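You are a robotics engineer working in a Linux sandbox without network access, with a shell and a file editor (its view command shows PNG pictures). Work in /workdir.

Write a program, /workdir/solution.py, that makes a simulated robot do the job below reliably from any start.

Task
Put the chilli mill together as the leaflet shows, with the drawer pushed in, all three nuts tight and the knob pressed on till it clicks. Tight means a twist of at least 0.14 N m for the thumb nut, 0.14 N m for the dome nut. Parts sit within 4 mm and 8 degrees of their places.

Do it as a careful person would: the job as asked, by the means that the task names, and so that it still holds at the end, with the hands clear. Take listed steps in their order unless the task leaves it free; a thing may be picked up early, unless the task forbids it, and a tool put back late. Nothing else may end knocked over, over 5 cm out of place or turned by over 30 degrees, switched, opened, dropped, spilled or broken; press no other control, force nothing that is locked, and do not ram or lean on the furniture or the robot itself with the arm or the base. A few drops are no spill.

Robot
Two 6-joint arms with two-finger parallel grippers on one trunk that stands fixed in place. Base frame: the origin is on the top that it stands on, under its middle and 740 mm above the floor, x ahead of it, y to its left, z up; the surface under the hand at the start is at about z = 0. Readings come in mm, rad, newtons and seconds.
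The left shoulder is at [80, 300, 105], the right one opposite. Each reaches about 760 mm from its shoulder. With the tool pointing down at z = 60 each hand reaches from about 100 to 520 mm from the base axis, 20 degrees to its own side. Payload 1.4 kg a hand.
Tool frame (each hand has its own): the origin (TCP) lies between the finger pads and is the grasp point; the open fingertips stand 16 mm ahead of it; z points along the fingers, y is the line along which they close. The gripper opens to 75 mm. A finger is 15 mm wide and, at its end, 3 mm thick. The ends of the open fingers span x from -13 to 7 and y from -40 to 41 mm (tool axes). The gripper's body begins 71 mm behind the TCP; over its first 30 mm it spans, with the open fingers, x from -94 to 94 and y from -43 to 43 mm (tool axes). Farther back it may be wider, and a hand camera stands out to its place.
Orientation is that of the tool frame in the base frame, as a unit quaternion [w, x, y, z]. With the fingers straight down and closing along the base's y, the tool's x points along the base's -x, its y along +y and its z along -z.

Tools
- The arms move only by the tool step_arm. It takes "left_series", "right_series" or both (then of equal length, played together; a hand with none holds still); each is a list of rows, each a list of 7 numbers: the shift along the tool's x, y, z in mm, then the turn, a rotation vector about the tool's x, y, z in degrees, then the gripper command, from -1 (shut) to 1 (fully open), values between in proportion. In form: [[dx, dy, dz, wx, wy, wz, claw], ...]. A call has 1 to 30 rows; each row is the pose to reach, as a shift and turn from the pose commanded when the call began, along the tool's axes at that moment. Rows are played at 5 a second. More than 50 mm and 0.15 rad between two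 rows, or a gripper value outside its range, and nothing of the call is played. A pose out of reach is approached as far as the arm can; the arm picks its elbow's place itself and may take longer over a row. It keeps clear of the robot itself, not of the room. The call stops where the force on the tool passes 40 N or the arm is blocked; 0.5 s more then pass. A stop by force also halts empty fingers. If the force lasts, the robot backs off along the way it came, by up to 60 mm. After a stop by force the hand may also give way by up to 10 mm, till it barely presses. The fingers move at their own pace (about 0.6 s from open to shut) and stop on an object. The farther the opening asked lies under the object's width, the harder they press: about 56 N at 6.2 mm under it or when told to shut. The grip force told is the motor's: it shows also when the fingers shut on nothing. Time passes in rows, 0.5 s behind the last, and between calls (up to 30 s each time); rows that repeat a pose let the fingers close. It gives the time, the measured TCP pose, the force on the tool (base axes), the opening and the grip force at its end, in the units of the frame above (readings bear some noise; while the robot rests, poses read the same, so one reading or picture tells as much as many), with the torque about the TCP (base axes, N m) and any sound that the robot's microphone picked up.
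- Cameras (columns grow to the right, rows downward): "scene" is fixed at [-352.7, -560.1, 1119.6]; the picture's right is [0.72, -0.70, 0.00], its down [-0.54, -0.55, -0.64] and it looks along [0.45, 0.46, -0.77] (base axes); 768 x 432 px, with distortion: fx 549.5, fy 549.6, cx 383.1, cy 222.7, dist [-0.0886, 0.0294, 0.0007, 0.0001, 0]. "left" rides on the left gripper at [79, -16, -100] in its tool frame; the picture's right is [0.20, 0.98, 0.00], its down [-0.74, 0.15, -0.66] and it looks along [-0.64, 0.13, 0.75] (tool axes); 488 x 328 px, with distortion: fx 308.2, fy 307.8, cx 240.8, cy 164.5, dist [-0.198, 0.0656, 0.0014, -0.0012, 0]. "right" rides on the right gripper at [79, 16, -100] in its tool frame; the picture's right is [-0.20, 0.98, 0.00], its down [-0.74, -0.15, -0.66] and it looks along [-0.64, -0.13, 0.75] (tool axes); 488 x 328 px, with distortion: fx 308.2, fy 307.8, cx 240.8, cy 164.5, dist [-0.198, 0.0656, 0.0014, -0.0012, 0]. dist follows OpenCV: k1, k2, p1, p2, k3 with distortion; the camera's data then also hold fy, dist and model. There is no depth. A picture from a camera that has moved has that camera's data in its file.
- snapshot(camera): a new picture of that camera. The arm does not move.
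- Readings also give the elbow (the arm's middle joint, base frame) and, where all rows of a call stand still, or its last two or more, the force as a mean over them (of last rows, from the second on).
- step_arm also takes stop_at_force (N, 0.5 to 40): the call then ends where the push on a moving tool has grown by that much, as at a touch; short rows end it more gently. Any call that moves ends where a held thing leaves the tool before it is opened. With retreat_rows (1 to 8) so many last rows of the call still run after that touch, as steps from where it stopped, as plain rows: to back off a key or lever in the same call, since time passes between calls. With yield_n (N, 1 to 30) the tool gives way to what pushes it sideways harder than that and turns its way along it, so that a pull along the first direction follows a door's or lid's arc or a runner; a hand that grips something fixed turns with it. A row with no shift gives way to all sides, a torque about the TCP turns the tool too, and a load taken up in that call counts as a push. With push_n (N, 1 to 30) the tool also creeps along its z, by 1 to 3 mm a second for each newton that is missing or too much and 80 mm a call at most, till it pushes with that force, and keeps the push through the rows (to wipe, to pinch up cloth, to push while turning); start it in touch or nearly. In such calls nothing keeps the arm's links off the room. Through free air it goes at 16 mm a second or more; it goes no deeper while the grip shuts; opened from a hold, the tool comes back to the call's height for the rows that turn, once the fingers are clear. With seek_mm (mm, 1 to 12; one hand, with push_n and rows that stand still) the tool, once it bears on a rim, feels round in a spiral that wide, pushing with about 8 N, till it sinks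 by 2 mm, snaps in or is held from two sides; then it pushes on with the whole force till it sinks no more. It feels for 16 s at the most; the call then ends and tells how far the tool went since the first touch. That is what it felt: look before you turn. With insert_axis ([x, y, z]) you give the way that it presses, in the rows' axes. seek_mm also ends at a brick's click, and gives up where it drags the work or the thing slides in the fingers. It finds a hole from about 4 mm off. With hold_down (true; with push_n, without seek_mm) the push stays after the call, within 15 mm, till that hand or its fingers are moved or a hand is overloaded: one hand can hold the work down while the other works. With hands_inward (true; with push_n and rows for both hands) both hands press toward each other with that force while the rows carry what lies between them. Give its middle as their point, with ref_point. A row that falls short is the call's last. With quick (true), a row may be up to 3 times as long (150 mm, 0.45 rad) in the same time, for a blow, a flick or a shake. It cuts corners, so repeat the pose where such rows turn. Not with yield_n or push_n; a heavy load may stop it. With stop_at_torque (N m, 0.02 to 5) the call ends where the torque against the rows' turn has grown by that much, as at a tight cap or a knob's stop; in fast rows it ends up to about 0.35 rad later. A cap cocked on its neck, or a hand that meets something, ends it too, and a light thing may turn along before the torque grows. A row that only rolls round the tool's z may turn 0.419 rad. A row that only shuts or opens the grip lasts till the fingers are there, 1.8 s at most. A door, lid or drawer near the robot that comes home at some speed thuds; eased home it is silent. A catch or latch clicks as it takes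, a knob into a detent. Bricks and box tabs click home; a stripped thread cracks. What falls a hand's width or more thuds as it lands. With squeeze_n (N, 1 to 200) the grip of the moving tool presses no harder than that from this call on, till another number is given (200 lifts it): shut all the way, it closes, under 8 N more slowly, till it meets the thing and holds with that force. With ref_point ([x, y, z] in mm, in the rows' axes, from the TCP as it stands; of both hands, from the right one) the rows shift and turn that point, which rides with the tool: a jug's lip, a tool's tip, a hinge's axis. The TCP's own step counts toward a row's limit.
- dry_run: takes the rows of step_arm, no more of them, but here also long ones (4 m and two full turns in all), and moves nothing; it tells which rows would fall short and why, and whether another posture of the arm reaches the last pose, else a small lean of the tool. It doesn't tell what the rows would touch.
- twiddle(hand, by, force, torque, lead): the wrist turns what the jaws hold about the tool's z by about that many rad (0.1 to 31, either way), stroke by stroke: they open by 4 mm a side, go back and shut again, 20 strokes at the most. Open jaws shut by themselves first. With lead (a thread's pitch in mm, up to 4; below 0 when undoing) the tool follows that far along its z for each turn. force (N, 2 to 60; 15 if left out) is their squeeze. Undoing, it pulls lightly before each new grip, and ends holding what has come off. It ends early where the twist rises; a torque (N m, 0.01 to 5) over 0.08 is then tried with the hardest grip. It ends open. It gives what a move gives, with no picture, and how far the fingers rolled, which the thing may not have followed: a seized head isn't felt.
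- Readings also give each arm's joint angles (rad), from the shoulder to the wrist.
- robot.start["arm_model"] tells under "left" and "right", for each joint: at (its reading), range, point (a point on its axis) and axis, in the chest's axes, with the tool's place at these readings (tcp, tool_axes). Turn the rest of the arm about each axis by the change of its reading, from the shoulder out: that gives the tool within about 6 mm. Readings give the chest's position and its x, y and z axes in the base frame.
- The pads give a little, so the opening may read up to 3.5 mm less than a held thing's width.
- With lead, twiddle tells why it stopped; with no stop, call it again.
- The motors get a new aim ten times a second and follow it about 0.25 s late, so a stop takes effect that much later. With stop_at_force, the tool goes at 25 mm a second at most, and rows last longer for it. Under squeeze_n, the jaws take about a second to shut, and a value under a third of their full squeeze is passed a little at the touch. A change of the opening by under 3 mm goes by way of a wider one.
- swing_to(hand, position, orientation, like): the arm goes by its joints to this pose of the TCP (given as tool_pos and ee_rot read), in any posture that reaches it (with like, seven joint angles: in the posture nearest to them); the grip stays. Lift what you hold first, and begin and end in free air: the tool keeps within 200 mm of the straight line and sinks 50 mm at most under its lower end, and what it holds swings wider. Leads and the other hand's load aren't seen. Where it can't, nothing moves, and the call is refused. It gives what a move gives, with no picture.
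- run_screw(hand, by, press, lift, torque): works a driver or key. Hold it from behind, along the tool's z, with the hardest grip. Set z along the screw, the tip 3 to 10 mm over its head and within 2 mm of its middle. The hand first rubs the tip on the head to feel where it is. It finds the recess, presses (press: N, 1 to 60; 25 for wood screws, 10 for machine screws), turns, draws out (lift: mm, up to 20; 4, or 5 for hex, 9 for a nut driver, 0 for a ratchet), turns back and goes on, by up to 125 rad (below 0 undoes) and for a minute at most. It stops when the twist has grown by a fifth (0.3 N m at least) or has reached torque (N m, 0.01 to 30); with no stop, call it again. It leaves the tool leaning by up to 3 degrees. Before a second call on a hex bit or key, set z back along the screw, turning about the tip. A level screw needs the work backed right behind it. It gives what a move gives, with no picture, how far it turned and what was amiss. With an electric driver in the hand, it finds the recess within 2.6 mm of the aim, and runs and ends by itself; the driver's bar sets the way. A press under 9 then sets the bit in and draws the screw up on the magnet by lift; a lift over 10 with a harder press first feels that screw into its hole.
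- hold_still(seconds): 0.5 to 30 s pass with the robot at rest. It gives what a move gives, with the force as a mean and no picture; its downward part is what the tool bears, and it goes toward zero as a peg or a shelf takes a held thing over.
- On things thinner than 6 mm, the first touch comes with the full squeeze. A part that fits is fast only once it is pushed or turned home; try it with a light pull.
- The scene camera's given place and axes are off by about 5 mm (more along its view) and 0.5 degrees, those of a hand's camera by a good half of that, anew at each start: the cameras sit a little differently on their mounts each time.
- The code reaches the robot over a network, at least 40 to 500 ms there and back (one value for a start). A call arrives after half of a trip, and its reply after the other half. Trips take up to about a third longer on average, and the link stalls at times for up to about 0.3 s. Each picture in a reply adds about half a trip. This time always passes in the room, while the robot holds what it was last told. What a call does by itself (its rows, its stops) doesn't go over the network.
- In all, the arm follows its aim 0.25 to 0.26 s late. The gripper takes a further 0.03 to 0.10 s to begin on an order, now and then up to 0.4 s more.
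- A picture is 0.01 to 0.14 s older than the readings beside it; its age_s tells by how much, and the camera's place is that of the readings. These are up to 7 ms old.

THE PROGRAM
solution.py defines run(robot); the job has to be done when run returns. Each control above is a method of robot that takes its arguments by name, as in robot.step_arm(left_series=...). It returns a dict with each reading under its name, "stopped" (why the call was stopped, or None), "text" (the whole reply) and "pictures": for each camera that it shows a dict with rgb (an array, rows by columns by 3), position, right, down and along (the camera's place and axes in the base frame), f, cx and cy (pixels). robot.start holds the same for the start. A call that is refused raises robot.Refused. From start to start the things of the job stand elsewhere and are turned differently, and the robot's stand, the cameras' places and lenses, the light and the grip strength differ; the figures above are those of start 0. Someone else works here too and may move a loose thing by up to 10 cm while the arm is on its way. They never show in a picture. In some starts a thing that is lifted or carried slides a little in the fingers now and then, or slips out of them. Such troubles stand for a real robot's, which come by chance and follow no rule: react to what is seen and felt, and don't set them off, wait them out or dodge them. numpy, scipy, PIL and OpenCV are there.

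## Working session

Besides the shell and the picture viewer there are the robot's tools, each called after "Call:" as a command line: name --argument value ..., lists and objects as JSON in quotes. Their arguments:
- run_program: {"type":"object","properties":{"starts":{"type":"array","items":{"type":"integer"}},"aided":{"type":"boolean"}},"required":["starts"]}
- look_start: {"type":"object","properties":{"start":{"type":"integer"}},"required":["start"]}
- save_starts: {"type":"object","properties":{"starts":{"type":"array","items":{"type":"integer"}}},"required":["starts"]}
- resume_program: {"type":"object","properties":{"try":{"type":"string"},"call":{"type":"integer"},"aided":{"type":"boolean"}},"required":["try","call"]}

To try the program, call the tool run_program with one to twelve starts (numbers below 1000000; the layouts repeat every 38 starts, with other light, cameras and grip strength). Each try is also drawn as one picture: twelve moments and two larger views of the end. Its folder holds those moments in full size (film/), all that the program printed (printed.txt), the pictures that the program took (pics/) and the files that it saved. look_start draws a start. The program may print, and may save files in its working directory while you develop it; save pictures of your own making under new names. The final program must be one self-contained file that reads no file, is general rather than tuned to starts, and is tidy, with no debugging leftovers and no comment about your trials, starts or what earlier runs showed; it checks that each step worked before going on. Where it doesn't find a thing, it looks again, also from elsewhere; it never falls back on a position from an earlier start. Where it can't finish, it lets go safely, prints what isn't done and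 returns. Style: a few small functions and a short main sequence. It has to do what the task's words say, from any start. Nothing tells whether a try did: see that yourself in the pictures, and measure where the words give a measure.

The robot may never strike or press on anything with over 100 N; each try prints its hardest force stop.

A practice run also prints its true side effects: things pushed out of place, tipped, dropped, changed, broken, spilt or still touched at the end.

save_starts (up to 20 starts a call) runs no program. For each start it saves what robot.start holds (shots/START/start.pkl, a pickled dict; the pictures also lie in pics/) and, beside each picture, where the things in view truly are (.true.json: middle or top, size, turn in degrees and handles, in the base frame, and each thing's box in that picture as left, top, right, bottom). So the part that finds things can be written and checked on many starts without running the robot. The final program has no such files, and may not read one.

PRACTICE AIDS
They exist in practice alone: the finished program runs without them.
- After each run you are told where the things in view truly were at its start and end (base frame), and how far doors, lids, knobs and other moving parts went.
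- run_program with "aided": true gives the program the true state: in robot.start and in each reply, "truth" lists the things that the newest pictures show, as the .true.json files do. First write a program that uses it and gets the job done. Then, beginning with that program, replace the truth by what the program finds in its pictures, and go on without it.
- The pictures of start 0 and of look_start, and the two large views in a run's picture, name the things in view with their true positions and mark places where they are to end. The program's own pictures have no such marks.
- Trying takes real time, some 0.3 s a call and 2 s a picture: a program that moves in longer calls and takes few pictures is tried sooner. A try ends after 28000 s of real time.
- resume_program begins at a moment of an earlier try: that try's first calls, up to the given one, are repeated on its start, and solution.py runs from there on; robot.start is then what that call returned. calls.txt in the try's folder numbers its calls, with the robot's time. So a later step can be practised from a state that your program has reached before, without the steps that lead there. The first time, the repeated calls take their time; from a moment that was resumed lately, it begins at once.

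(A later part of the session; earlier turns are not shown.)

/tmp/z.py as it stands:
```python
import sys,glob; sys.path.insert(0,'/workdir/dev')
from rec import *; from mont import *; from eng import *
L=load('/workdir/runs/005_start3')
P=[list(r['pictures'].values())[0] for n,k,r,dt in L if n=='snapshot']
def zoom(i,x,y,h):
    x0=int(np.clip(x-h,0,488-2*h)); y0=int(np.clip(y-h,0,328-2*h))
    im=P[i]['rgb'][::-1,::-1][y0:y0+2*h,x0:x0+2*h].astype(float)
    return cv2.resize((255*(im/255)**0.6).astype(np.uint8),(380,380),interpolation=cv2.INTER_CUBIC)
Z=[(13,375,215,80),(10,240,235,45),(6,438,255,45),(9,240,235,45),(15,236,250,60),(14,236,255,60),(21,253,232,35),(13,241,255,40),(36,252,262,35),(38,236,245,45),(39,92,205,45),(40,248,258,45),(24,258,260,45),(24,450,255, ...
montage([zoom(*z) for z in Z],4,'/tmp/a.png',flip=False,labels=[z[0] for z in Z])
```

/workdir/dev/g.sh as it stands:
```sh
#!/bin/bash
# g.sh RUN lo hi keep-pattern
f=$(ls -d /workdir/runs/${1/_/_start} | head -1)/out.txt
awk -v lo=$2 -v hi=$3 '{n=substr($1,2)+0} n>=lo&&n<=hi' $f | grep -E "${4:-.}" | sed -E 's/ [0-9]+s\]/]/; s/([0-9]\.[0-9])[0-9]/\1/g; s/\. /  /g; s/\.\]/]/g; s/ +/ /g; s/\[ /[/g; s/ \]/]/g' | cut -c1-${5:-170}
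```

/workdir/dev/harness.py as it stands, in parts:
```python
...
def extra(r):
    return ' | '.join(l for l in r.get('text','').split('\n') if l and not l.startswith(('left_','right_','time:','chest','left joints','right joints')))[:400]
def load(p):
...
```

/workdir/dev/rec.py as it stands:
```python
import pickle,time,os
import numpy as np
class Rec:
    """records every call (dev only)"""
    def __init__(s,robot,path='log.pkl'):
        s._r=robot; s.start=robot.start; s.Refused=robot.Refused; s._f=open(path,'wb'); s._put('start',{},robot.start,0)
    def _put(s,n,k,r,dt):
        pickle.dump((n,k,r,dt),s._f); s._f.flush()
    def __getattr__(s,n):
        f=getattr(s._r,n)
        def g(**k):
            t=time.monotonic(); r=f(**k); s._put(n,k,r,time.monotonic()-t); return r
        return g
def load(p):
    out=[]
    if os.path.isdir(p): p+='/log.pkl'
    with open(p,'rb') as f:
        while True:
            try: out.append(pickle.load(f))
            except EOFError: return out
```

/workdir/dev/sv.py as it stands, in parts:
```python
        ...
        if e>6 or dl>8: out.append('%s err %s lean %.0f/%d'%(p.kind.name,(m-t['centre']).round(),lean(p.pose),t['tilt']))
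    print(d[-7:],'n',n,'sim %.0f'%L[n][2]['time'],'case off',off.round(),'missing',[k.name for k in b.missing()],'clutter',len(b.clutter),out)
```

```bash
cd /workdir/dev; sed -i "s/L\[n\]\[2\]\['time'\]/max(e[2].get('time',0) for e in L[:n+1])/" sv.py; OPENBLAS_NUM_THREADS=1 python sv.py 019_{1,7,9,13,15,20,22,27,30,31,35,37}; ./g.sh 019_20 106 300 'plan|approach|TROUBLE' 150 | head -70;  ./g.sh 019_37 40 220 'plan|approach|TROUBLE' 150 | head -70
```

```text
_start1 n 62 sim 237 case off [9. 0. 0.] missing [] clutter 7 ['crank err [ 76. 372.  -8.] lean 135/0']
_start7 n 32 sim 101 case off [-9. -2. -0.] missing [] clutter 8 ['burr ring err [-2.  1.  4.] lean 2/18', 'lid err [0. 5. 4.] lean 1/0', 'drawer err [ 2. -3.  7.] lean 1/0']
_start9 n 21 sim 62 case off [-5.  4. -0.] missing [] clutter 3 []
start13 n 42 sim 135 case off [-1. 13. -0.] missing [] clutter 2 ['dome nut err [  4. -10.  -2.] lean 6/30']
start15 n 32 sim 92 case off [-2. -7. -0.] missing [] clutter 7 []
start20 n 40 sim 128 case off [-8. -2. -0.] missing [] clutter 12 []
start22 n 50 sim 166 case off [ 4. -7.  0.] missing [] clutter 11 ['spacer ring err [-3.  4. -7.] lean 0/0']
start27 n 32 sim 110 case off [10. 13.  0.] missing [] clutter 5 []
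start30 n 48 sim 132 case off [ 6. 12.  0.] missing [] clutter 5 ['thumb nut err [-1. -0. -4.] lean 10/27', 'burr ring err [-1.  6.  4.] lean 0/20']
start31 n 21 sim 66 case off [10.  5. -0.] missing [] clutter 5 ['hopper err [2. 5. 2.] lean 0/0', 'spacer ring err [-0. -1.  4.] lean 8/26', 'dome nut err [-99. 241.   8.] lean 2/122']
start35 n 129 sim 450 case off [10. 17. -0.] missing ['knob'] clutter 0 ['crank err [ 2. -7.  2.] lean 1/0']
start37 n 44 sim 160 case off [-8.  2. -0.] missing [] clutter 6 ['dome nut err [6. 3. 1.] lean 0/0']
[106] plan ['drawer'] -> left 0.2 tilt 15 az -0
[107] plan ['drawer'] -> left 5.1 tilt 15 az -90
[111] approach ['drawer'] -> True
[134] plan ['drawer'] -> left 0.1 tilt 15 az -0
[135] plan ['drawer'] -> left 0.2 tilt 30 az -0
[136] plan ['drawer'] -> left 5.1 tilt 15 az -90
[140] approach ['drawer'] -> True
[160] plan ['drawer'] -> left 0.1 tilt 15 az -0
[161] plan ['drawer'] -> left 0.2 tilt 30 az -0
[162] plan ['drawer'] -> left 5.1 tilt 15 az -90
[166] approach ['drawer'] -> True
[184] plan ['drawer'] -> left 0.1 tilt 15 az -0
[185] plan ['drawer'] -> left 0.2 tilt 30 az -0
[186] plan ['drawer'] -> left 5.1 tilt 15 az -90
[190] approach ['drawer'] -> True
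[208] plan ['drawer'] -> left 0.1 tilt 15 az -0
[209] plan ['drawer'] -> left 0.2 tilt 30 az -0
[210] plan ['drawer'] -> left 5.1 tilt 15 az -90
[214] approach ['drawer'] -> True
[229] plan ['drawer'] -> left 0.1 tilt 15 az -0
[230] plan ['drawer'] -> left 0.2 tilt 30 az -0
[231] plan ['drawer'] -> left 5.1 tilt 15 az -90
[235] approach ['drawer'] -> True
[252] plan ['drawer'] -> left 0.1 tilt 15 az -0
[253] plan ['drawer'] -> left 0.2 tilt 30 az -0
[254] plan ['drawer'] -> left 5.1 tilt 15 az -90
[258] approach ['drawer'] -> True
[278] TROUBLE the drawer cannot be picked up
[44] plan ['crank'] -> right 5.6 tilt 22 az -10
[48] approach ['crank'] -> True
[70] plan ['drawer'] -> left 5.1 tilt 15 az -60
[74] approach ['drawer'] -> True
[96] plan ['drawer'] -> left 0.2 tilt 15 az 0
[97] plan ['drawer'] -> left 5.2 tilt 15 az -60
[101] approach ['drawer'] -> True
[114] plan ['drawer'] -> left 0.2 tilt 15 az 0
[115] plan ['drawer'] -> left 5.2 tilt 15 az -60
[119] approach ['drawer'] -> True
[135] plan ['drawer'] -> left 0.2 tilt 15 az 0
[136] plan ['drawer'] -> left 5.2 tilt 15 az -60
[140] approach ['drawer'] -> True
[155] plan ['drawer'] -> left 0.1 tilt 15 az 0
[156] plan ['drawer'] -> left 5.2 tilt 15 az -60
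[160] approach ['drawer'] -> True
[173] plan ['drawer'] -> left 0.1 tilt 15 az 0
[174] plan ['drawer'] -> left 1.4 tilt 30 az 0
[175] plan ['drawer'] -> left 5.2 tilt 15 az -60
[179] approach ['drawer'] -> True
[196] plan ['drawer'] -> left 0.1 tilt 15 az 0
[197] plan ['drawer'] -> left 1.3 tilt 30 az 0
[198] plan ['drawer'] -> left 5.2 tilt 15 az -60
[202] approach ['drawer'] -> True
[217] TROUBLE the drawer cannot be picked up
[217] plan ['drawer'] -> left 0.1 tilt 15 az 0
[218] plan ['drawer'] -> left 1.2 tilt 30 az 0
[219] plan ['drawer'] -> left 5.2 tilt 15 az -60
```

```bash
cd /workdir/dev; python cl.py 019_20:68:84 | cut -c1-260
```

```text
019_20
68 r 2 at [ 164.9 -438.2  248.9] off [-2.1  2.2 -4.3] [-1  3 12 10  3  4] F [ 1.   0.3 -0.5] w 47.6 slack 0.05 
69 r 20 at [122.5 -34.5  74.3] off [-2.2 -0.6  8.4] [ -2 -20 -13  22 -18 -12] F [-0.5  0.   1. ] w 47.6 slack 0.41 
71 r 5 at [124.4 -38.2  21.4] off [-0.8 -1.9  7.6] [ -7 -19 -10  29 -19 -18] F [ 0.5 -1.3  3. ] w 47.9 slack 0.64 
72 r 2 at [124.5 -37.7  21.6] off [ -2.5 -13.4   3.4] [ -6 -23  19  37 -16 -20] F [-0.3 -3.9  2.6] w 47.9 slack 0.64 
73 r 2 at [124.  -37.6  21.6] off [  0.3 -17.4   4.2] [  1 -28  24  45  16 -20] F [-0.4 -3.7  2.4] w 47.9 slack 0.64 
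74 r 2 at [125.  -37.5  21.5] off [ -3.2 -19.8   3.9] [ -3 -28  26  55  -9 -23] F [-0.5 -5.1  1.7] w 47.9 slack 0.63 
75 r 2 at [124.3 -36.8  21.7] off [ -2.2 -20.3   4. ] [ -6 -24  21  61  -8 -24] F [-0.6 -4.1  3.5] w 47.9 slack 0.63 
77 r 12 at [118.5 -31.9  71.4] off [-0.2  1.2 -1.7] [  8  18 -12   6   8 -11] F [0.7 2.9 1. ] w 47.8 slack 0.46 
79 r 5 at [125.5 -37.2  20.3] off [-2.6 -1.4  8.3] [  6 -23 -10  33   0  16] F [-0.8 -1.   3.5] w 47.8 slack 0.66 
80 r 2 at [125.9 -36.5  20.2] off [ -3.8 -12.7   3.7] [  5 -27  18  39   6   2] F [-2.2 -3.5  2.8] w 47.7 slack 0.66 
81 r 2 at [126.2 -36.3  20.2] off [ -6.9 -15.9   4.2] [  1 -28  18  51 -17 -25] F [-1.5 -4.9  3.3] w 47.9 slack 0.66 
82 r 2 at [126.  -36.1  20.2] off [ -5.4 -18.5   4.5] [  2 -28  17  60  -5 -33] F [-1.4 -4.9  2.6] w 47.8 slack 0.66 
83 r 2 at [126.  -36.2  20.1] off [ -6.3 -14.5   7.2] [  2 -29   6  61 -17 -37] F [-1.7 -3.6  4.3] w 47.8 slack 0.66 
84 r 22 at [ 169.2 -441.5  251. ] off [ 1.  -5.5 -5.5] [ -1   9  21 -23  17  13] F [-0.2  0.2 -2.9] w 47.9 slack 0.06 
```

```bash
cd /workdir/dev; cat z.py; python - <<'EOF'
import harness as H
L=H.load('/workdir/runs/019_start20')
for i in (107,135,136,161): print(i,L[i][0],H.extra(L[i][2]))
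L=H.load('/workdir/runs/019_start37')
for i in (97,174,175): print(i,L[i][0],H.extra(L[i][2]))
EOF
python z.py 019_20:70 019_20:78 019_20:88 019_20:91
```

```text
"""z.py run:id[,x,y,w] ...  crops of overlays"""
import sys,glob,cv2,numpy as np
ims=[]
for a in sys.argv[1:]:
    r,rest=a.split(':'); v=[int(x) for x in rest.split(',')]; run=sorted(glob.glob('/workdir/runs/%s'%r.replace('_','_start',1)))[-1]
    im=cv2.imread(run+'/ov/%03d.jpg'%v[0])
    if im is None: im=cv2.resize(cv2.imread(glob.glob(run+'/pics/%03d_*.png'%v[0])[0])[::-1,::-1],None,fx=2,fy=2,interpolation=cv2.INTER_CUBIC)
    if len(v)>1: x,y,w=v[1:]; h=w*3//4; x=int(np.clip(x-w//2,0,im.shape[1]-w)); y=int(np.clip(y-h//2,0,im.shape[0]-h)); im=im[y:y+h,x:x+w]
    else: im=im[:,50:926]
    im=cv2.resize(im,(500,375),interpolation=cv2.INTER_AREA if im.shape[1]>500 else cv2.INTER_CUBIC); cv2.putText(im,a,(3,16),0,.5,(0,255,255),1); ims.append(im)
c=min(3,len(ims))
while len(ims)%c: ims.append(ims[0]*0)
cv2.imwrite('/tmp/a.png',np.vstack([np.hstack(ims[i:i+c]) for i in range(0,len(ims),c)]))
107 dry_run left hand would fall short: row 4, 5, 6, 7, 8 (row 4: joint 4 at its end (1 is at the shoulder); short by 12.0 mm and 2.775 rad; another posture of the arm reaches the last pose)
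135 dry_run left hand would fall short: row 4, 5, 6, 7, 8 (row 4: joint 4 at its end (1 is at the shoulder); short by 21.0 mm and 3.421 rad; another posture of the arm reaches the last pose)
136 dry_run left hand would fall short: row 4, 5, 6, 7, 8 (row 4: joint 4 at its end (1 is at the shoulder); short by 25.0 mm and 3.368 rad; another posture of the arm reaches the last pose)
161 dry_run left hand would fall short: row 4, 5, 6, 7, 8 (row 4: joint 4 at its end (1 is at the shoulder); short by 21.0 mm and 3.403 rad; another posture of the arm reaches the last pose)
97 dry_run left hand would fall short: row 4, 5, 6, 7, 8 (row 4: joint 4 at its end (1 is at the shoulder); short by 18.0 mm and 2.827 rad; another posture of the arm reaches the last pose)
174 dry_run left hand would fall short: row 4, 5, 6, 7, 8 (row 4: joint 4 at its end (1 is at the shoulder); short by 19.0 mm and 2.827 rad; another posture of the arm reaches the last pose)
175 dry_run left hand would fall short: row 4, 5, 6, 7, 8 (row 4: joint 4 at its end (1 is at the shoulder); short by 23.0 mm and 3.072 rad; another posture of the arm reaches the last pose)
```

View /tmp/a.png

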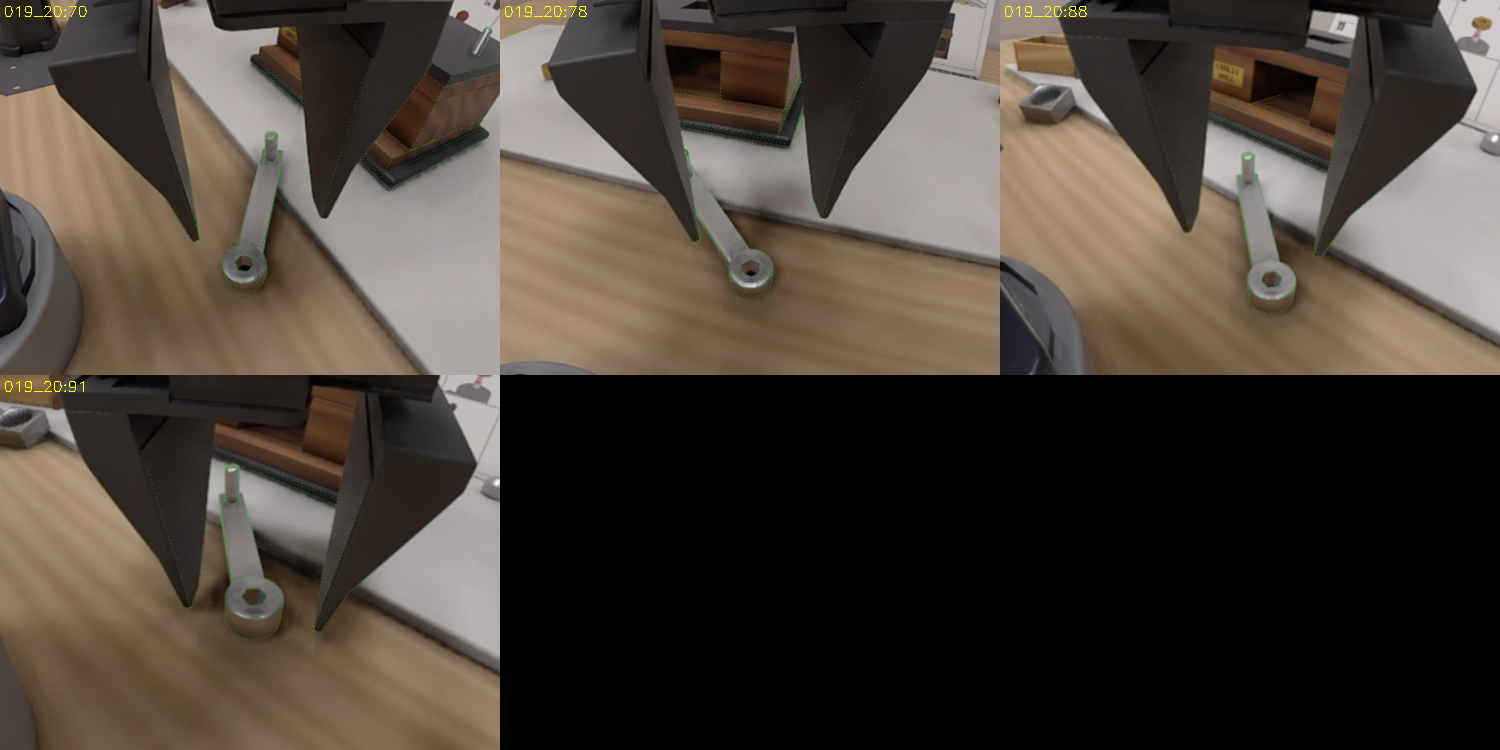

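```bash
cd /workdir/dev; python - <<'EOF'
import harness as H, numpy as np, collections,re
L=H.load('/workdir/runs/019_start20')
for i in (107,135): print(np.array(L[i][1]['left_series']).round())
c=collections.Counter()
for s in (1,7,9,13,15,20,22,27,30,31,35,37):
    L=H.load('/workdir/runs/019_start%d'%s)
    for i,e in enumerate(L):
        if e[0] in('step_arm','dry_run'):
            r=np.array(e[1].get('left_series') or e[1].get('right_series'))[:,3:6]
            flip=len(r)>1 and np.linalg.norm(np.diff(r,axis=0),axis=1).max()>200
            if e[0]=='step_arm' and flip: print(s,i,'flip',H.extra(e[2])[:100],e[2]['stopped'])
            if e[0]=='dry_run':
                t=H.extra(e[2]); 
                if 'short' in t and not flip: print(s,i,t)
                c[flip,'last pose' in t]+=1
print(c)
EOF
```

```text
[[   4.  -70.  -23.   -4.    5.  -49.    0.]
 [ -13. -118.  -44.  -13.    6.  -99.    0.]
 [ -25. -137.  -54.  -25.   -1. -147.    0.]
 [ -11. -142.  -67.   32.   16.  158.    0.]
 [  -7. -134.  -39.   32.   11.  158.    0.]
 [  -3. -130.  -10.   33.    6.  159.    0.]
 [   0. -131.   19.   34.    1.  159.    0.]
 [   4. -136.   47.   34.   -3.  159.    0.]]
[[  -0.  -32.  -15.   -3.    7.  -45.    0.]
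 [ -17.  -46.  -33.  -12.   11.  -90.    0.]
 [ -33.  -35.  -46.  -27.    9. -133.    0.]
 [ -31.   -8.  -65.   47.    5.  173.    0.]
 [ -24.    0.  -36.   46.    4.  173.    0.]
 [ -17.    4.   -8.   46.    2.  173.    0.]
 [ -10.    5.   21.   46.   -0.  174.    0.]
 [  -4.    1.   50.   46.   -2.  174.    0.]]
1 44 flip  None
1 47 flip  None
1 64 left hand would fall short: row 8 (row 8: the arm would meet the robot's body; short by 9.0 mm and 0.0 rad; no clear posture reaches the last pose from here; it does with the tool turned by [-0.262, -0.052, -0.035] rad about the base axes)
7 27 flip  None
7 36 flip  None
9 17 flip  None
13 12 flip  None
13 16 flip  None
13 38 flip  None
15 116 flip  None
20 32 flip  None
20 35 flip  None
30 99 flip  None
31 49 flip  None
35 38 flip  None
35 41 flip  None
35 43 flip  None
35 48 flip  None
35 50 flip  None
35 72 flip  None
35 94 flip  None
35 99 flip  None
35 102 flip  None
35 104 flip  None
37 12 flip  None
37 15 flip  None
Counter({(np.False_, False): 61, (np.True_, True): 61, (np.False_, True): 1})
```

```bash
cd /workdir/dev; ./g.sh 019_20 66 94 'fit|sight|settle' 150; python cl.py 019_20:88:93 | cut -c1-200; for a in "019_7 50 57" "019_15 55 63" "019_15 86 94" "019_27 153 161"; do ./g.sh $a 'plan|fit|sight|settle|TROUBLE' 150; set -- $a; python cl.py $1:$(($3-7)):$3 | cut -c1-200; done
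```

```text
[70] sight right s56 l1568 [1.5 -0.6 -1.4 0.0 0.0 0.1]
[70] fit crank s67 l609 [0.2 -0.9 -0.4 1.7 -2.9 -2.6] at [122.1 -31.2 1.6] lean 9.8 yaw 136.5
[78] sight right s68 l1348 [-0.7 0.4 -0.7 -0.2 -0.0 0.4]
[78] fit crank s67 l455 [1.4 -0.7 -1.2 0.0 -0.3 0.0] at [123.6 -31.9 0.1] lean 10.2 yaw 136.6
[88] sight left s67 l1151 [1.1 -2.3 -1.5 0.5 0.0 -0.2]
[88] fit crank s70 l606 [-2.6 -0.2 2.4 -0.6 0.1 -0.3] at [120.8 -32.2 3.0] lean 10.0 yaw 136.3
[90] settle 2 miss [1.2 0.5 0.4] slack 0.2
[91] sight left s65 l625 [-0.5 -0.3 -1.1 0.0 0.0 -0.2]
[91] fit crank s65 l664 [0.4 -1.0 0.0 0.0 0.4 -0.1] at [121.0 -33.2 3.2] lean 9.6 yaw 136.2
[94] sight left s69 l918 [0.6 -0.6 -0.6 0.1 0.1 0.1]
[94] fit crank s48 l322 [0.1 -0.0 -0.0 -0.0 0.6 -0.3] at [120.7 -35.3 31.0] lean 9.3 yaw 136.2
019_20
89 l 4 at [139.4 -16.5  21.7] off [ 0.3 -1.3  9.5] [-10 -20 -14  25 -18 -20] F [-0.2 -0.4  0.5] w 48.1 slack 0.22 
90 l 2 at [142.8 -15.7  21.5] off [-5.   1.9  1.7] [ -4 -22  21  -7  19 -10] F [-1.7  2.3  0. ] w 48.1 slack 0.23 
92 l 2 at [142.  -15.9  21.7] off [-1.1  2.1 -1. ] [-1 -1  5  3  2  0] F [0.1 0.1 0.7] w 20.3 slack 0.23 
93 l 4 at [142.3 -18.1  49.3] off [ -0.2   1.5 -14.2] [  2  33  17 -21   3   2] F [ 0.4 -0.1 -1.5] w 20.3 slack 0.23 
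[51] sight left s66 l673 [0.6 -4.7 3.6 1.0 1.1 -0.5]
[51] fit burr ring s25 l606 [-1.9 0.1 -1.4 -0.1 0.8 -0.3] at [298.5 207.4 39.6] lean 0.7 yaw 89.8
[51] fit burr ring s26 l607 [-0.1 0.1 -2.2 -0.0 5.6 -0.5] at [298.5 210.5 40.2] lean 5.2 yaw 90.0
[51] fit burr ring s25 l601 [-3.6 0.1 -10.8 -0.2 2.1 -0.4] at [298.6 207.7 39.2] lean 1.8 yaw 89.8
[51] fit burr ring s23 l507 [-6.6 0.2 -12.1 0.2 5.5 1.5] at [298.6 207.4 31.0] lean 5.1 yaw 87.9
[51] fit burr ring s19 l583 [-5.4 -0.0 -2.2 0.5 3.7 6.4] at [299.0 206.7 11.0] lean 3.4 yaw 82.9
[51] fit burr ring s24 l557 [0.6 0.1 0.8 -0.1 -3.5 -0.6] at [298.5 213.5 37.6] lean 15.9 yaw 90.1
[51] fit burr ring s27 l516 [-2.3 -0.2 -3.8 0.4 -2.9 2.9] at [298.4 210.9 32.7] lean 16.6 yaw 86.5
[51] fit burr ring s27 l503 [-4.0 -0.2 -12.1 0.5 -3.0 3.2] at [298.4 209.7 31.1] lean 16.5 yaw 86.2
[51] fit burr ring s22 l489 [-6.5 -0.3 -14.1 0.6 -6.8 4.3] at [298.2 204.2 23.4] lean 12.8 yaw 85.1
[51] fit burr ring s37 l632 [-7.2 0.1 -9.2 0.3 -4.4 0.1] at [298.2 197.0 49.6] lean 24.9 yaw 89.2
[51] fit burr ring s19 l554 [-7.5 -0 -6.0 -0.1 -0.4 -0.9] at [298.4 197.2 36.0] lean 20.9 yaw 90.3
[51] fit burr ring s23 l502 [2.4 0.2 -7.2 0.6 -10.4 7.1] at [297.8 201.5 27.2] lean 30.8 yaw 82.0
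[51] fit burr ring s15 l470 [-3.9 -0.1 -6.0 0.7 -8.1 5.7] at [297.4 194.9 16.6] lean 28.6 yaw 83.4
[51] fit burr ring s32 l231 [-7.0 -0.0 0.2 0.1 3.4 1.6] at [298.6 212.8 43.4] lean 48.0 yaw 88.0
[51] fit burr ring s28 l259 [-0.7 -0.1 3.2 0.2 4.4 2.2] at [298.8 219.6 29.8] lean 49.0 yaw 87.3
[51] fit burr ring s31 l377 [11.6 0.0 5.6 1.0 14.3 8.8] at [301.1 237.1 18.2] lean 58.9 yaw 80.2
[51] fit burr ring s31 l428 [-9.1 -0.0 -0.3 0.4 -2.9 2.6] at [298.9 208.1 13.2] lean 41.6 yaw 86.9
[51] fit burr ring s30 l540 [-5.2 0.2 -9.3 0.0 0.9 -0.9] at [298.5 195.0 52.2] lean 44.6 yaw 90.2
[51] fit burr ring s27 l437 [-8.5 0.0 -2.9 -0.2 -5.2 -1.7] at [298.6 188.8 37.6] lean 50.7 yaw 91.0
[51] fit burr ring s27 l532 [-8.2 0.0 -11.3 -0.3 -9.4 -2.2] at [298.7 187.4 36.9] lean 54.9 yaw 91.5
[51] fit burr ring s18 l491 [-7.3 -0.1 -5.4 0.0 -18.7 -1.5] at [298.3 179.9 24.3] lean 64.2 yaw 90.9
[56] TROUBLE the left arm does not get to its place
019_7
50 l 17 at [305.9 221.5  59.8] off [1.  0.3 6.8] [ -2 -10 -17  21  -7  -1] F [ 0.7 -0.5 -0.4] w 35.7 slack 0.45 
52 l 3 at [302.7 223.4  41.7] off [ 3.5  0.4 13.3] [ -7 -20 -35  41 -21  -3] F [ 0.7 -1.7  9.5] w 35.3 slack 0.52 
53 l 2 at [302.3 222.3  41.8] off [ 5.3  2.7 15.9] [  2 -23 -43  49 -24  -5] F [ 1.5  0.5 12. ] w 35.4 slack 0.52 
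54 l 2 at [302.8 223.4  41.6] off [ 7.   1.  18.1] [ -5 -24 -52  54 -28   3] F [ 0.8 -1.  14.4] w 35.4 slack 0.52 
55 l 2 at [302.6 223.   41.6] off [ 9.2  2.6 20. ] [  3 -26 -58  54 -31 -15] F [ 2.3  0.  14.4] w 35.4 slack 0.52 
56 l 2 at [302.5 222.7  41.5] off [11.1  1.8 20.8] [ -1 -30 -58  51 -35   4] F [ 0.8 -0.5 16. ] w 35.4 slack 0.52 
57 l 10 at [303.8 223.6  53.5] off [1.9 3.  7. ] [  4 -11 -17  20 -14  -9] F [-0.3 -0.1  0.5] w 35.4 slack 0.34 
[57] sight right s73 l353 [0.2 -10.0 1.4 0.6 -0.3 0.8]
[57] fit drawer s62 l1251 [1.5 2.4 0.0 -0.5 0.1 0.4] at [304.2 241.5 10.2] lean 0.5 yaw 90.8
[62] TROUBLE the right arm does not get to its place
[62] plan ['drawer'] -> left 5.1 tilt 15 az -90
019_15
56 r 9 at [290.8 227.2  96.7] off [  0.5  -2.1 -21.8] [ -1  48 -24  29   6   8] F [1.4 4.3 1.5] w 74.9 slack 0.45 
58 r 5 at [303.6 250.7  86.1] off [  0.6 -12.6  29.5] [ -9 -80  34  37   4  -1] F [-3.8 -8.2  5.6] w 74.9 slack 0.33 
59 r 2 at [304.2 252.1  85.2] off [  5.6 -16.1  29.1] [-11 -77  24  51  39  24] F [-2.2 -8.2  6.8] w 74.9 slack 0.31 
60 r 2 at [302.9 252.6  84.2] off [10.  -9.1 48.9] [-11 -80 -29  65  46  28] F [ 1.2 -0.6 15.5] w 74.9 slack 0.30 
61 r 2 at [302.7 252.7  83.8] off [10.1 -8.4 54.8] [ -8 -88 -35  71  54  33] F [ 1.5 -0.1 17.3] w 74.9 slack 0.31 
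62 r 2 at [302.6 252.7  83.4] off [ 9.8 -6.7 57. ] [ -6 -85 -48  76  57  37] F [-1.6 -2.5 16.1] w 74.9 slack 0.30 
63 r 30 at [ 250.8 -430.1  400.3] off [-0.1  5.2  0.3] [ 14  12 -27  30  -9 -14] F [ 0.6 -0.4  3.1] w 74.9 slack 0.09 
[88] sight right s82 l369 [-0.0 -0.0 0.1 -0.1 0.0 -0.0]
[88] fit drawer s59 l1173 [0.8 2.5 -0.0 -0.4 0.0 0.5] at [303.9 239.2 10.2] lean 0.5 yaw 90.1
[93] TROUBLE the right arm does not get to its place
[93] plan ['drawer'] -> left 5.1 tilt 15 az -90
019_15
87 r 9 at [300.1 226.1  99.8] off [  0.4  -1.9 -18.5] [ 0 34 -7 14  8  9] F [3.4 5.1 0.8] w 74.9 slack 0.46 
89 r 5 at [305.  249.9  86.6] off [  3.4 -12.1  29.8] [-13 -67   9  49   7  10] F [-2.1 -8.2  6.2] w 74.9 slack 0.34 
90 r 2 at [304.3 250.2  85.9] off [11.7 -8.2 46.9] [-17 -76 -26  54  28  16] F [ 0.4 -0.8 14.8] w 74.9 slack 0.34 
91 r 2 at [303.6 250.3  85.3] off [14.7 -9.1 52.6] [-19 -82 -36  65  38  15] F [ 0.6 -3.  14.4] w 74.9 slack 0.34 
92 r 2 at [303.  250.8  85.3] off [18.1 -8.9 58.9] [-21 -91 -40  69  46  -2] F [ 3.5  0.4 20.2] w 74.9 slack 0.34 
93 r 2 at [302.7 250.8  85.2] off [21.  -9.  59.9] [-23 -90 -45  70  52 -15] F [ 2.1 -3.  16.6] w 74.9 slack 0.34 
94 r 30 at [ 251.7 -428.7  401.1] off [1.2 5.4 1.4] [ 19  12 -28  25  -7 -13] F [-1.  -0.2  2.6] w 74.9 slack 0.09 
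[155] sight left s58 l1218 [0.1 -0.1 0.1 0.0 -0.0 0.0]
[155] fit drawer s53 l1599 [0.0 -0 -0.0 -0 0 0] at [194.3 416.8 38.1] lean 2.9 yaw 11.0
[160] TROUBLE the left arm does not get to its place
019_27
154 l 2 at [183.5 405.4  69.3] off [-49.9 -12.7   0.9] [  90 -128   66  129  -47 -108] F [-1.   0.6 -0.5] w 55.0 slack 0.52 
156 l 8 at [183.6 405.3  69.3] off [ -0.4 -14.1  -4.6] [ -56  -59   54  -62  -86 -447] F [-0.9  0.7 -0.3] w 55.0 slack 0.52 
157 l 2 at [183.4 405.4  68.7] off [ -0.7 -14.4  -5.9] [ -61  -63   62  -70  -91 -455] F [-0.9 -0.5 -0.3] w 55.0 slack 0.52 
158 l 2 at [183.4 405.6  68.7] off [ -1.2 -14.9  -6.5] [ -67  -69   68  -74  -99 -464] F [-1.1 -0.9  0.1] w 55.0 slack 0.52 
159 l 2 at [183.1 405.9  68.7] off [ -0.9 -13.9  -6. ] [ -66  -71   68  -78 -102 -467] F [ 0.  -0.9  0.4] w 55.0 slack 0.52 
160 l 2 at [183.  405.8  68. ] off [ -0.2 -13.6  -6.6] [ -67  -67   68  -82 -103 -471] F [-0.1 -0.7 -0.5] w 55.0 slack 0.52 
161 l 23 at [183.1 405.4  68.1] off [-198.4  250.     1.2] [1123 -687  597  150  -47 -123] F [-1.4 -1.2 -1.1] w 55.0 slack 0.52 
```

```bash
cd /workdir/dev; cat cl.py; python cl.py 019_27:146:172 | cut -c1-200; grep -n 'text:\|STOP' /workdir/runs/019_start27/out.txt | cut -c1-250 | head -20; python z.py 019_15:57 019_15:88 019_7:48 019_7:51 019_27:155 019_27:150
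```

```text
"""cl.py run lo hi : raw calls"""
import sys; sys.path.insert(0,'/workdir/dev')
from replay import *
import pickle
def calls(r):
    L=[]
    with open(r+'/log.pkl','rb') as f:
        while True:
            try: e=pickle.load(f)
            except Exception: break
            if L: e[2].pop('pictures',None)
            L.append(e)
    return L
def pose(rep,s): return frame(Rotation.from_quat(np.roll(rep[s+'_ee_rot'],-1)).as_matrix(),rep[s+'_tool_pos'])
if __name__=='__main__':
  np.set_printoptions(precision=1)
  for spec in sys.argv[1:]:
    r,lo,hi=spec.split(':'); L=calls(rundir(r)); b=Bench(Fake(L[0][2])); cmd={s:pose(L[0][2],s) for s in ('left','right')}; print(r)
    for n,(name,k,rep,_) in enumerate(L[:int(hi)+1]):
        if name=='snapshot' or n==0: continue
        s=k.get('hand') or ('left' if 'left_series' in k else 'right'); a=b.arms[s=='right']
        if name=='swing_to': cmd[s]=frame(Rotation.from_quat(np.roll(k['orientation'],-1)).as_matrix(),k['position'])
        elif name=='step_arm': cmd[s]=cmd[s]@twist(k[s+'_series'][-1][:6])
        if n>=int(lo) and s+'_ee_rot' in rep:
            P=pose(rep,s); q=a.inverse(P); print(n,s[0],len(k.get(s+'_series',[])),'at',P[:3,3],'off',(P-cmd[s])[:3,3],((q-a.inverse(cmd[s]))*1000).round(0).astype(int),'F',np.array(rep[s+'_contact_force']),'w',rep[s+'_width'],'slack %.2f'%a.slack(q).min(),(rep['stopped'] or '')[:40])
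        if rep.get('stopped'): cmd[s]=pose(rep,s)
019_27
146 l 2 at [404.7 122.9  41. ] off [-1.6  0.4 -3.5] [-1 10 -1  4  0  3] F [ 0.   0.2 -0.7] w 55.0 slack 0.46 
147 l 4 at [407.7 121.7  71.6] off [  0.4   0.4 -17.5] [  2  40  11 -17   1   2] F [ 0.6 -0.2 -1.6] w 55.0 slack 0.35 
149 l 20 at [178.  409.9  84.2] off [-1.8 -2.1  1.4] [-14  16 -16  23 -16 -24] F [1.4 0.8 0.5] w 55.0 slack 0.45 
151 l 4 at [183.6 406.4  69.8] off [-0.1 -0.8  5.7] [ 11 -13 -16  24  20  24] F [-1.3  0.4  0.8] w 55.0 slack 0.52 
153 l 30 at [183.5 405.5  69.4] off [-49.9 -12.6   1. ] [  90 -128   65  129  -47 -107] F [-0.4  0.5  0.3] w 55.0 slack 0.52 
154 l 2 at [183.5 405.4  69.3] off [-49.9 -12.7   0.9] [  90 -128   66  129  -47 -108] F [-1.   0.6 -0.5] w 55.0 slack 0.52 
156 l 8 at [183.6 405.3  69.3] off [ -0.4 -14.1  -4.6] [ -56  -59   54  -62  -86 -447] F [-0.9  0.7 -0.3] w 55.0 slack 0.52 
157 l 2 at [183.4 405.4  68.7] off [ -0.7 -14.4  -5.9] [ -61  -63   62  -70  -91 -455] F [-0.9 -0.5 -0.3] w 55.0 slack 0.52 
158 l 2 at [183.4 405.6  68.7] off [ -1.2 -14.9  -6.5] [ -67  -69   68  -74  -99 -464] F [-1.1 -0.9  0.1] w 55.0 slack 0.52 
159 l 2 at [183.1 405.9  68.7] off [ -0.9 -13.9  -6. ] [ -66  -71   68  -78 -102 -467] F [ 0.  -0.9  0.4] w 55.0 slack 0.52 
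160 l 2 at [183.  405.8  68. ] off [ -0.2 -13.6  -6.6] [ -67  -67   68  -82 -103 -471] F [-0.1 -0.7 -0.5] w 55.0 slack 0.52 
161 l 23 at [183.1 405.4  68.1] off [-198.4  250.     1.2] [1123 -687  597  150  -47 -123] F [-1.4 -1.2 -1.1] w 55.0 slack 0.52 
163 l 30 at [183.1 405.4  68.2] off [-164.6  203.5   13.5] [1019 -513  344  248  -33   12] F [ 0.2 -0.9 -1. ] w 55.0 slack 0.52 
164 l 7 at [199.3 407.9  62.8] off [-180.4  257.5   15.3] [1005 -510  468  224 -140 -108] F [-11.8   1.4   8. ] w 54.9 slack 0.47 
165 l 2 at [199.6 408.   62.1] off [-190.1  266.5   14.2] [1005 -507  472  269 -156 -115] F [-14.5   1.   12.3] w 54.9 slack 0.47 
166 l 2 at [199.7 407.9  62. ] off [-191.4  271.2   14.5] [1009 -511  477  277 -166 -120] F [-14.6   2.9  12.2] w 54.9 slack 0.47 
167 l 2 at [199.7 407.9  61.9] off [-191.4  273.2   15.6] [1010 -509  474  284 -174 -125] F [-15.3   2.8  13.4] w 54.9 slack 0.47 
168 l 2 at [199.7 407.8  61.9] off [-191.5  273.    15.8] [1007 -509  474  284 -177 -130] F [-15.4   2.4  11.7] w 54.9 slack 0.47 
169 l 11 at [-66.9 394.1  94.2] off [-267.6  -13.9   31.5] [1664 -208   20  178  -45  623] F [ 1.   1.2 -0.9] w 70.3 slack 0.29 
170 l 12 at [-122.   363.4  107.8] off [-76.2 -64.7  -1.7] [546  36 -17 -41   7 320] F [ 2.2 -0.4 -1.1] w 70.3 slack 0.23 
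171 l 4 at [-122.5  363.   107.9] off [ 0.1 -1.1 -0.9] [4 1 3 1 0 8] F [ 1.  -0.2 -1.1] w 75.1 slack 0.23 
172 l 28 at [-131.1  368.3  113.8] off [-322.5  -57.7   26.7] [1800   44 -111  -50 -292 -566] F [ 2.2  0.3 -0.9] w 75.1 slack 0.23 
3:[1 1s]   text: head pan, tilt: [0.517, 0.995]
4:[2 3s]   text: head pan, tilt: [0.517, 0.995]
5:[3 5s]   text: head pan, tilt: [0.517, 0.995]
6:[4 6s]   text: head pan, tilt: [0.517, 0.995]
7:[5 8s]   text: head pan, tilt: [0.517, 0.995]
8:[6 9s]   text: head pan, tilt: [0.517, 0.995]
10:[8 18s]   text: head pan, tilt: [0.517, 0.995]
11:[9 22s]   text: head pan, tilt: [0.517, 0.995]
20:[11 35s]   text: head pan, tilt: [0.517, 0.995]
25:[13 44s]   text: head pan, tilt: [0.517, 0.995]
32:[15 52s]   text: head pan, tilt: [0.517, 0.995]
37:[17 59s]   text: head pan, tilt: [0.517, 0.995]
44:[19 68s]   text: head pan, tilt: [0.517, 0.995]
45:[20 75s]   text: head pan, tilt: [0.517, 0.995]
48:[22 83s]   text: head pan, tilt: [0.517, 0.995]
49:[23 88s]   text: head pan, tilt: [0.517, 0.995]
54:[25 93s]   text: head pan, tilt: [0.517, 0.995]
57:[27 98s]   text: head pan, tilt: [0.517, 0.995]
60:[29 105s]   text: head pan, tilt: [0.517, 0.995]
63:[31 110s]   text: head pan, tilt: [0.517, 0.995][ WARN:0@0.031] global loadsave.cpp:275 findDecoder imread_('/workdir/runs/019_start7/ov/048.jpg'): can't open/read file: check file path/integrity
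Traceback (most recent call last):
  File "/workdir/dev/z.py", line 7, in <module>
    if im is None: im=cv2.resize(cv2.imread(glob.glob(run+'/pics/%03d_*.png'%v[0])[0])[::-1,::-1],None,fx=2,fy=2,interpolation=cv2.INTER_CUBIC)
                                            ~~~~~~~~~~~~~~~~~~~~~~~~~~~~~~~~~~~~~~^^^
IndexError: list index out of range
```

View /tmp/a.png

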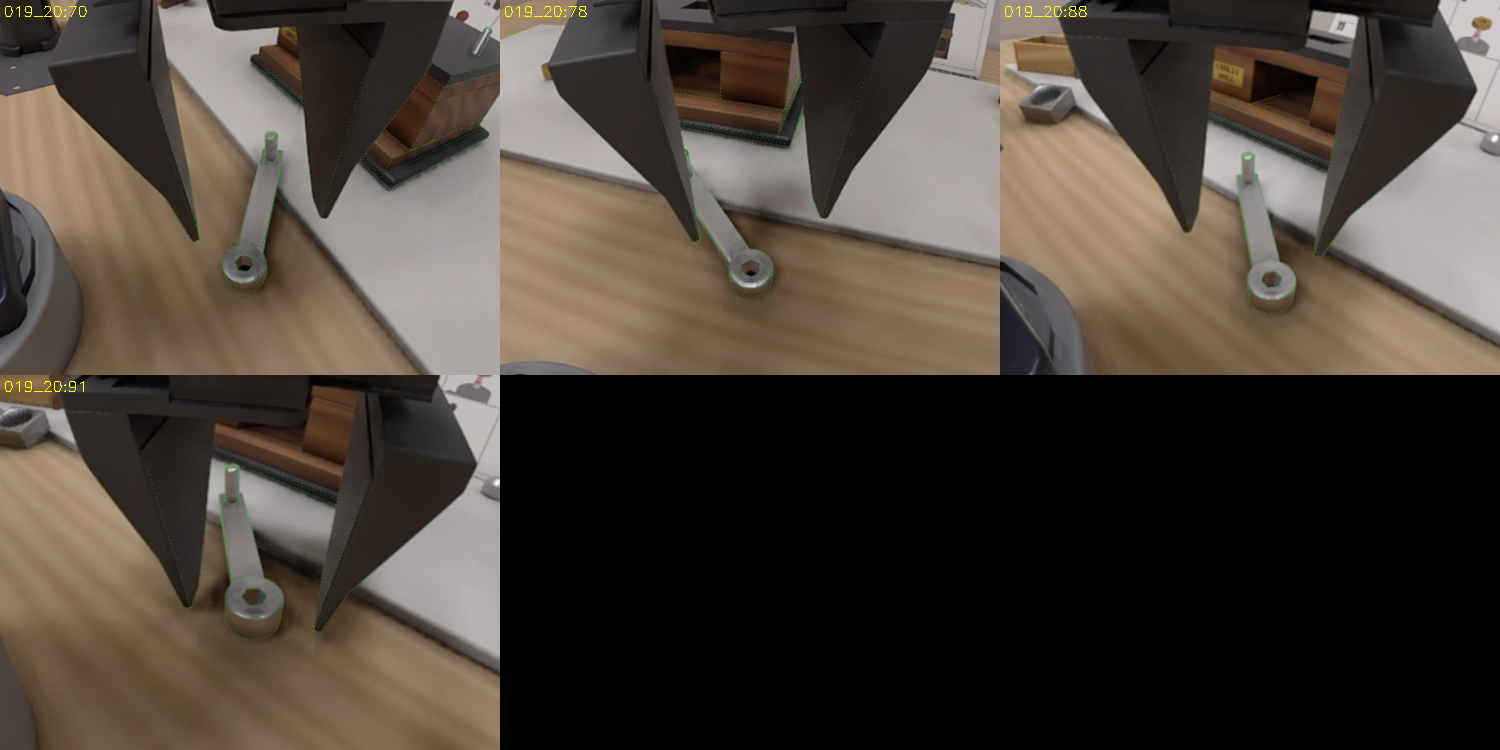

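```bash
cd /workdir/dev; sed -i "s/'time:','chest',/'time:','chest','head pan',/" harness.py; python - <<'EOF'
import harness as H, numpy as np, collections,re
L=H.load('/workdir/runs/019_start27')
for i in (151,153,156,161,163,164,169): print(i,L[i][0],H.extra(L[i][2]), [k for k in L[i][2] if not k.startswith(('left','right'))])
print(L[153][2]['text'])
c=collections.Counter()
import glob
for d in sorted(glob.glob('/workdir/runs/01[89]_start*')):
    L=H.load(d)
    for i,e in enumerate(L[1:]):
        if e[0]!='snapshot' and e[0]!='dry_run':
            t=re.sub(r'[-\d.]+','#',H.extra(e[2])); c[t]+=1
for k,v in c.most_common(): print(v,k)
EOF
python z.py 019_15:57 019_15:88 019_7:49 019_7:51 019_27:155 019_27:150
```

```text
151 step_arm  ['stopped', 'text', 'time', 'chest position', 'chest axes', 'head pan, tilt', 'truth', 'pictures']
153 step_arm left hand out of reach, approached as far as the arm can: row 2 (row 2: the arm would meet the robot's body; short by 4.0 mm and 0.017 rad) ['stopped', 'text', 'time', 'chest position', 'chest axes', 'head pan, tilt', 'truth', 'pictures']
156 step_arm left hand out of reach, approached as far as the arm can: row 1 (row 1: the arm would meet the robot's body; short by 26.0 mm and 0.07 rad) ['stopped', 'text', 'time', 'chest position', 'chest axes', 'head pan, tilt', 'truth', 'pictures']
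161 step_arm left hand out of reach, approached as far as the arm can: row 1 (row 1: the arm would meet the robot's body; short by 5.0 mm and 0.07 rad) ['stopped', 'text', 'time', 'chest position', 'chest axes', 'head pan, tilt', 'truth', 'pictures']
163 step_arm left hand out of reach, approached as far as the arm can: row 1 (row 1: the arm would meet the robot's body; short by 39.0 mm and 0.122 rad) ['stopped', 'text', 'time', 'chest position', 'chest axes', 'head pan, tilt', 'truth', 'pictures']
164 step_arm  ['stopped', 'text', 'time', 'chest position', 'chest axes', 'head pan, tilt', 'truth', 'pictures']
169 step_arm  ['stopped', 'text', 'time', 'chest position', 'chest axes', 'head pan, tilt', 'truth', 'pictures']
time: 308.1
left_tool_pos: [183.5, 405.5, 69.4]
left_ee_rot: [0.116, -0.127, 0.985, 0.011]
left_contact_force: [-0.4, 0.5, 0.3]
left_wrist_torque: [-0.08, 0.01, -0.03]
left_width: 55.0
left_gripper_force: 59.7
left_joint angles: [-0.703, -0.468, 0.0, 2.386, 1.016, 1.463, -0.435]
left_elbow: [-16.3, 235.6, 341.6]
left hand out of reach, approached as far as the arm can: row 2 (row 2: the arm would meet the robot's body; short by 4.0 mm and 0.017 rad)
right_tool_pos: [150.2, -445.5, 246.0]
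right_ee_rot: [0.196, 0.45, 0.867, -0.09]
right_contact_force: [0.1, -0.7, 0.2]
right_wrist_torque: [-0.04, -0.03, 0.0]
right_width: 75.0
right_gripper_force: 0.0
right_joint angles: [-1.054, -0.464, 0.0, 1.681, 1.496, 1.51, -0.084]
right_elbow: [12.8, -210.9, 341.3]
left joints allow a turn about the tool's z of: [1.745, 0.0]
chest position: [0.1, 0.0, 105.1]
chest axes: [[1.0, 0.0, 0.0], [0.0, 1.0, 0.0], [0.0, 0.0, 1.0]]
head pan, tilt: [0.517, 0.995]
2750 
6 stopped in row # (left hand): the torque grew by the amount asked; the commanded pose is now the measured one
6 left hand out of reach, approached as far as the arm can: row # (row #: the arm would meet the robot's body; short by # mm and # rad)
6 left hand out of reach, approached as far as the arm can: row # (row #: joint # at its end (# is at the shoulder); short by # mm and # rad)
2 heard: pop
1 stopped in row # (left hand): the held thing left the tool; the commanded pose is now the measured one
1 stopped (left hand): the held thing left the tool; the commanded pose is now the measured one
1 heard: snap
1 right hand out of reach, approached as far as the arm can: row # (row #: the arm would meet the other arm; short by # mm and # rad)
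```

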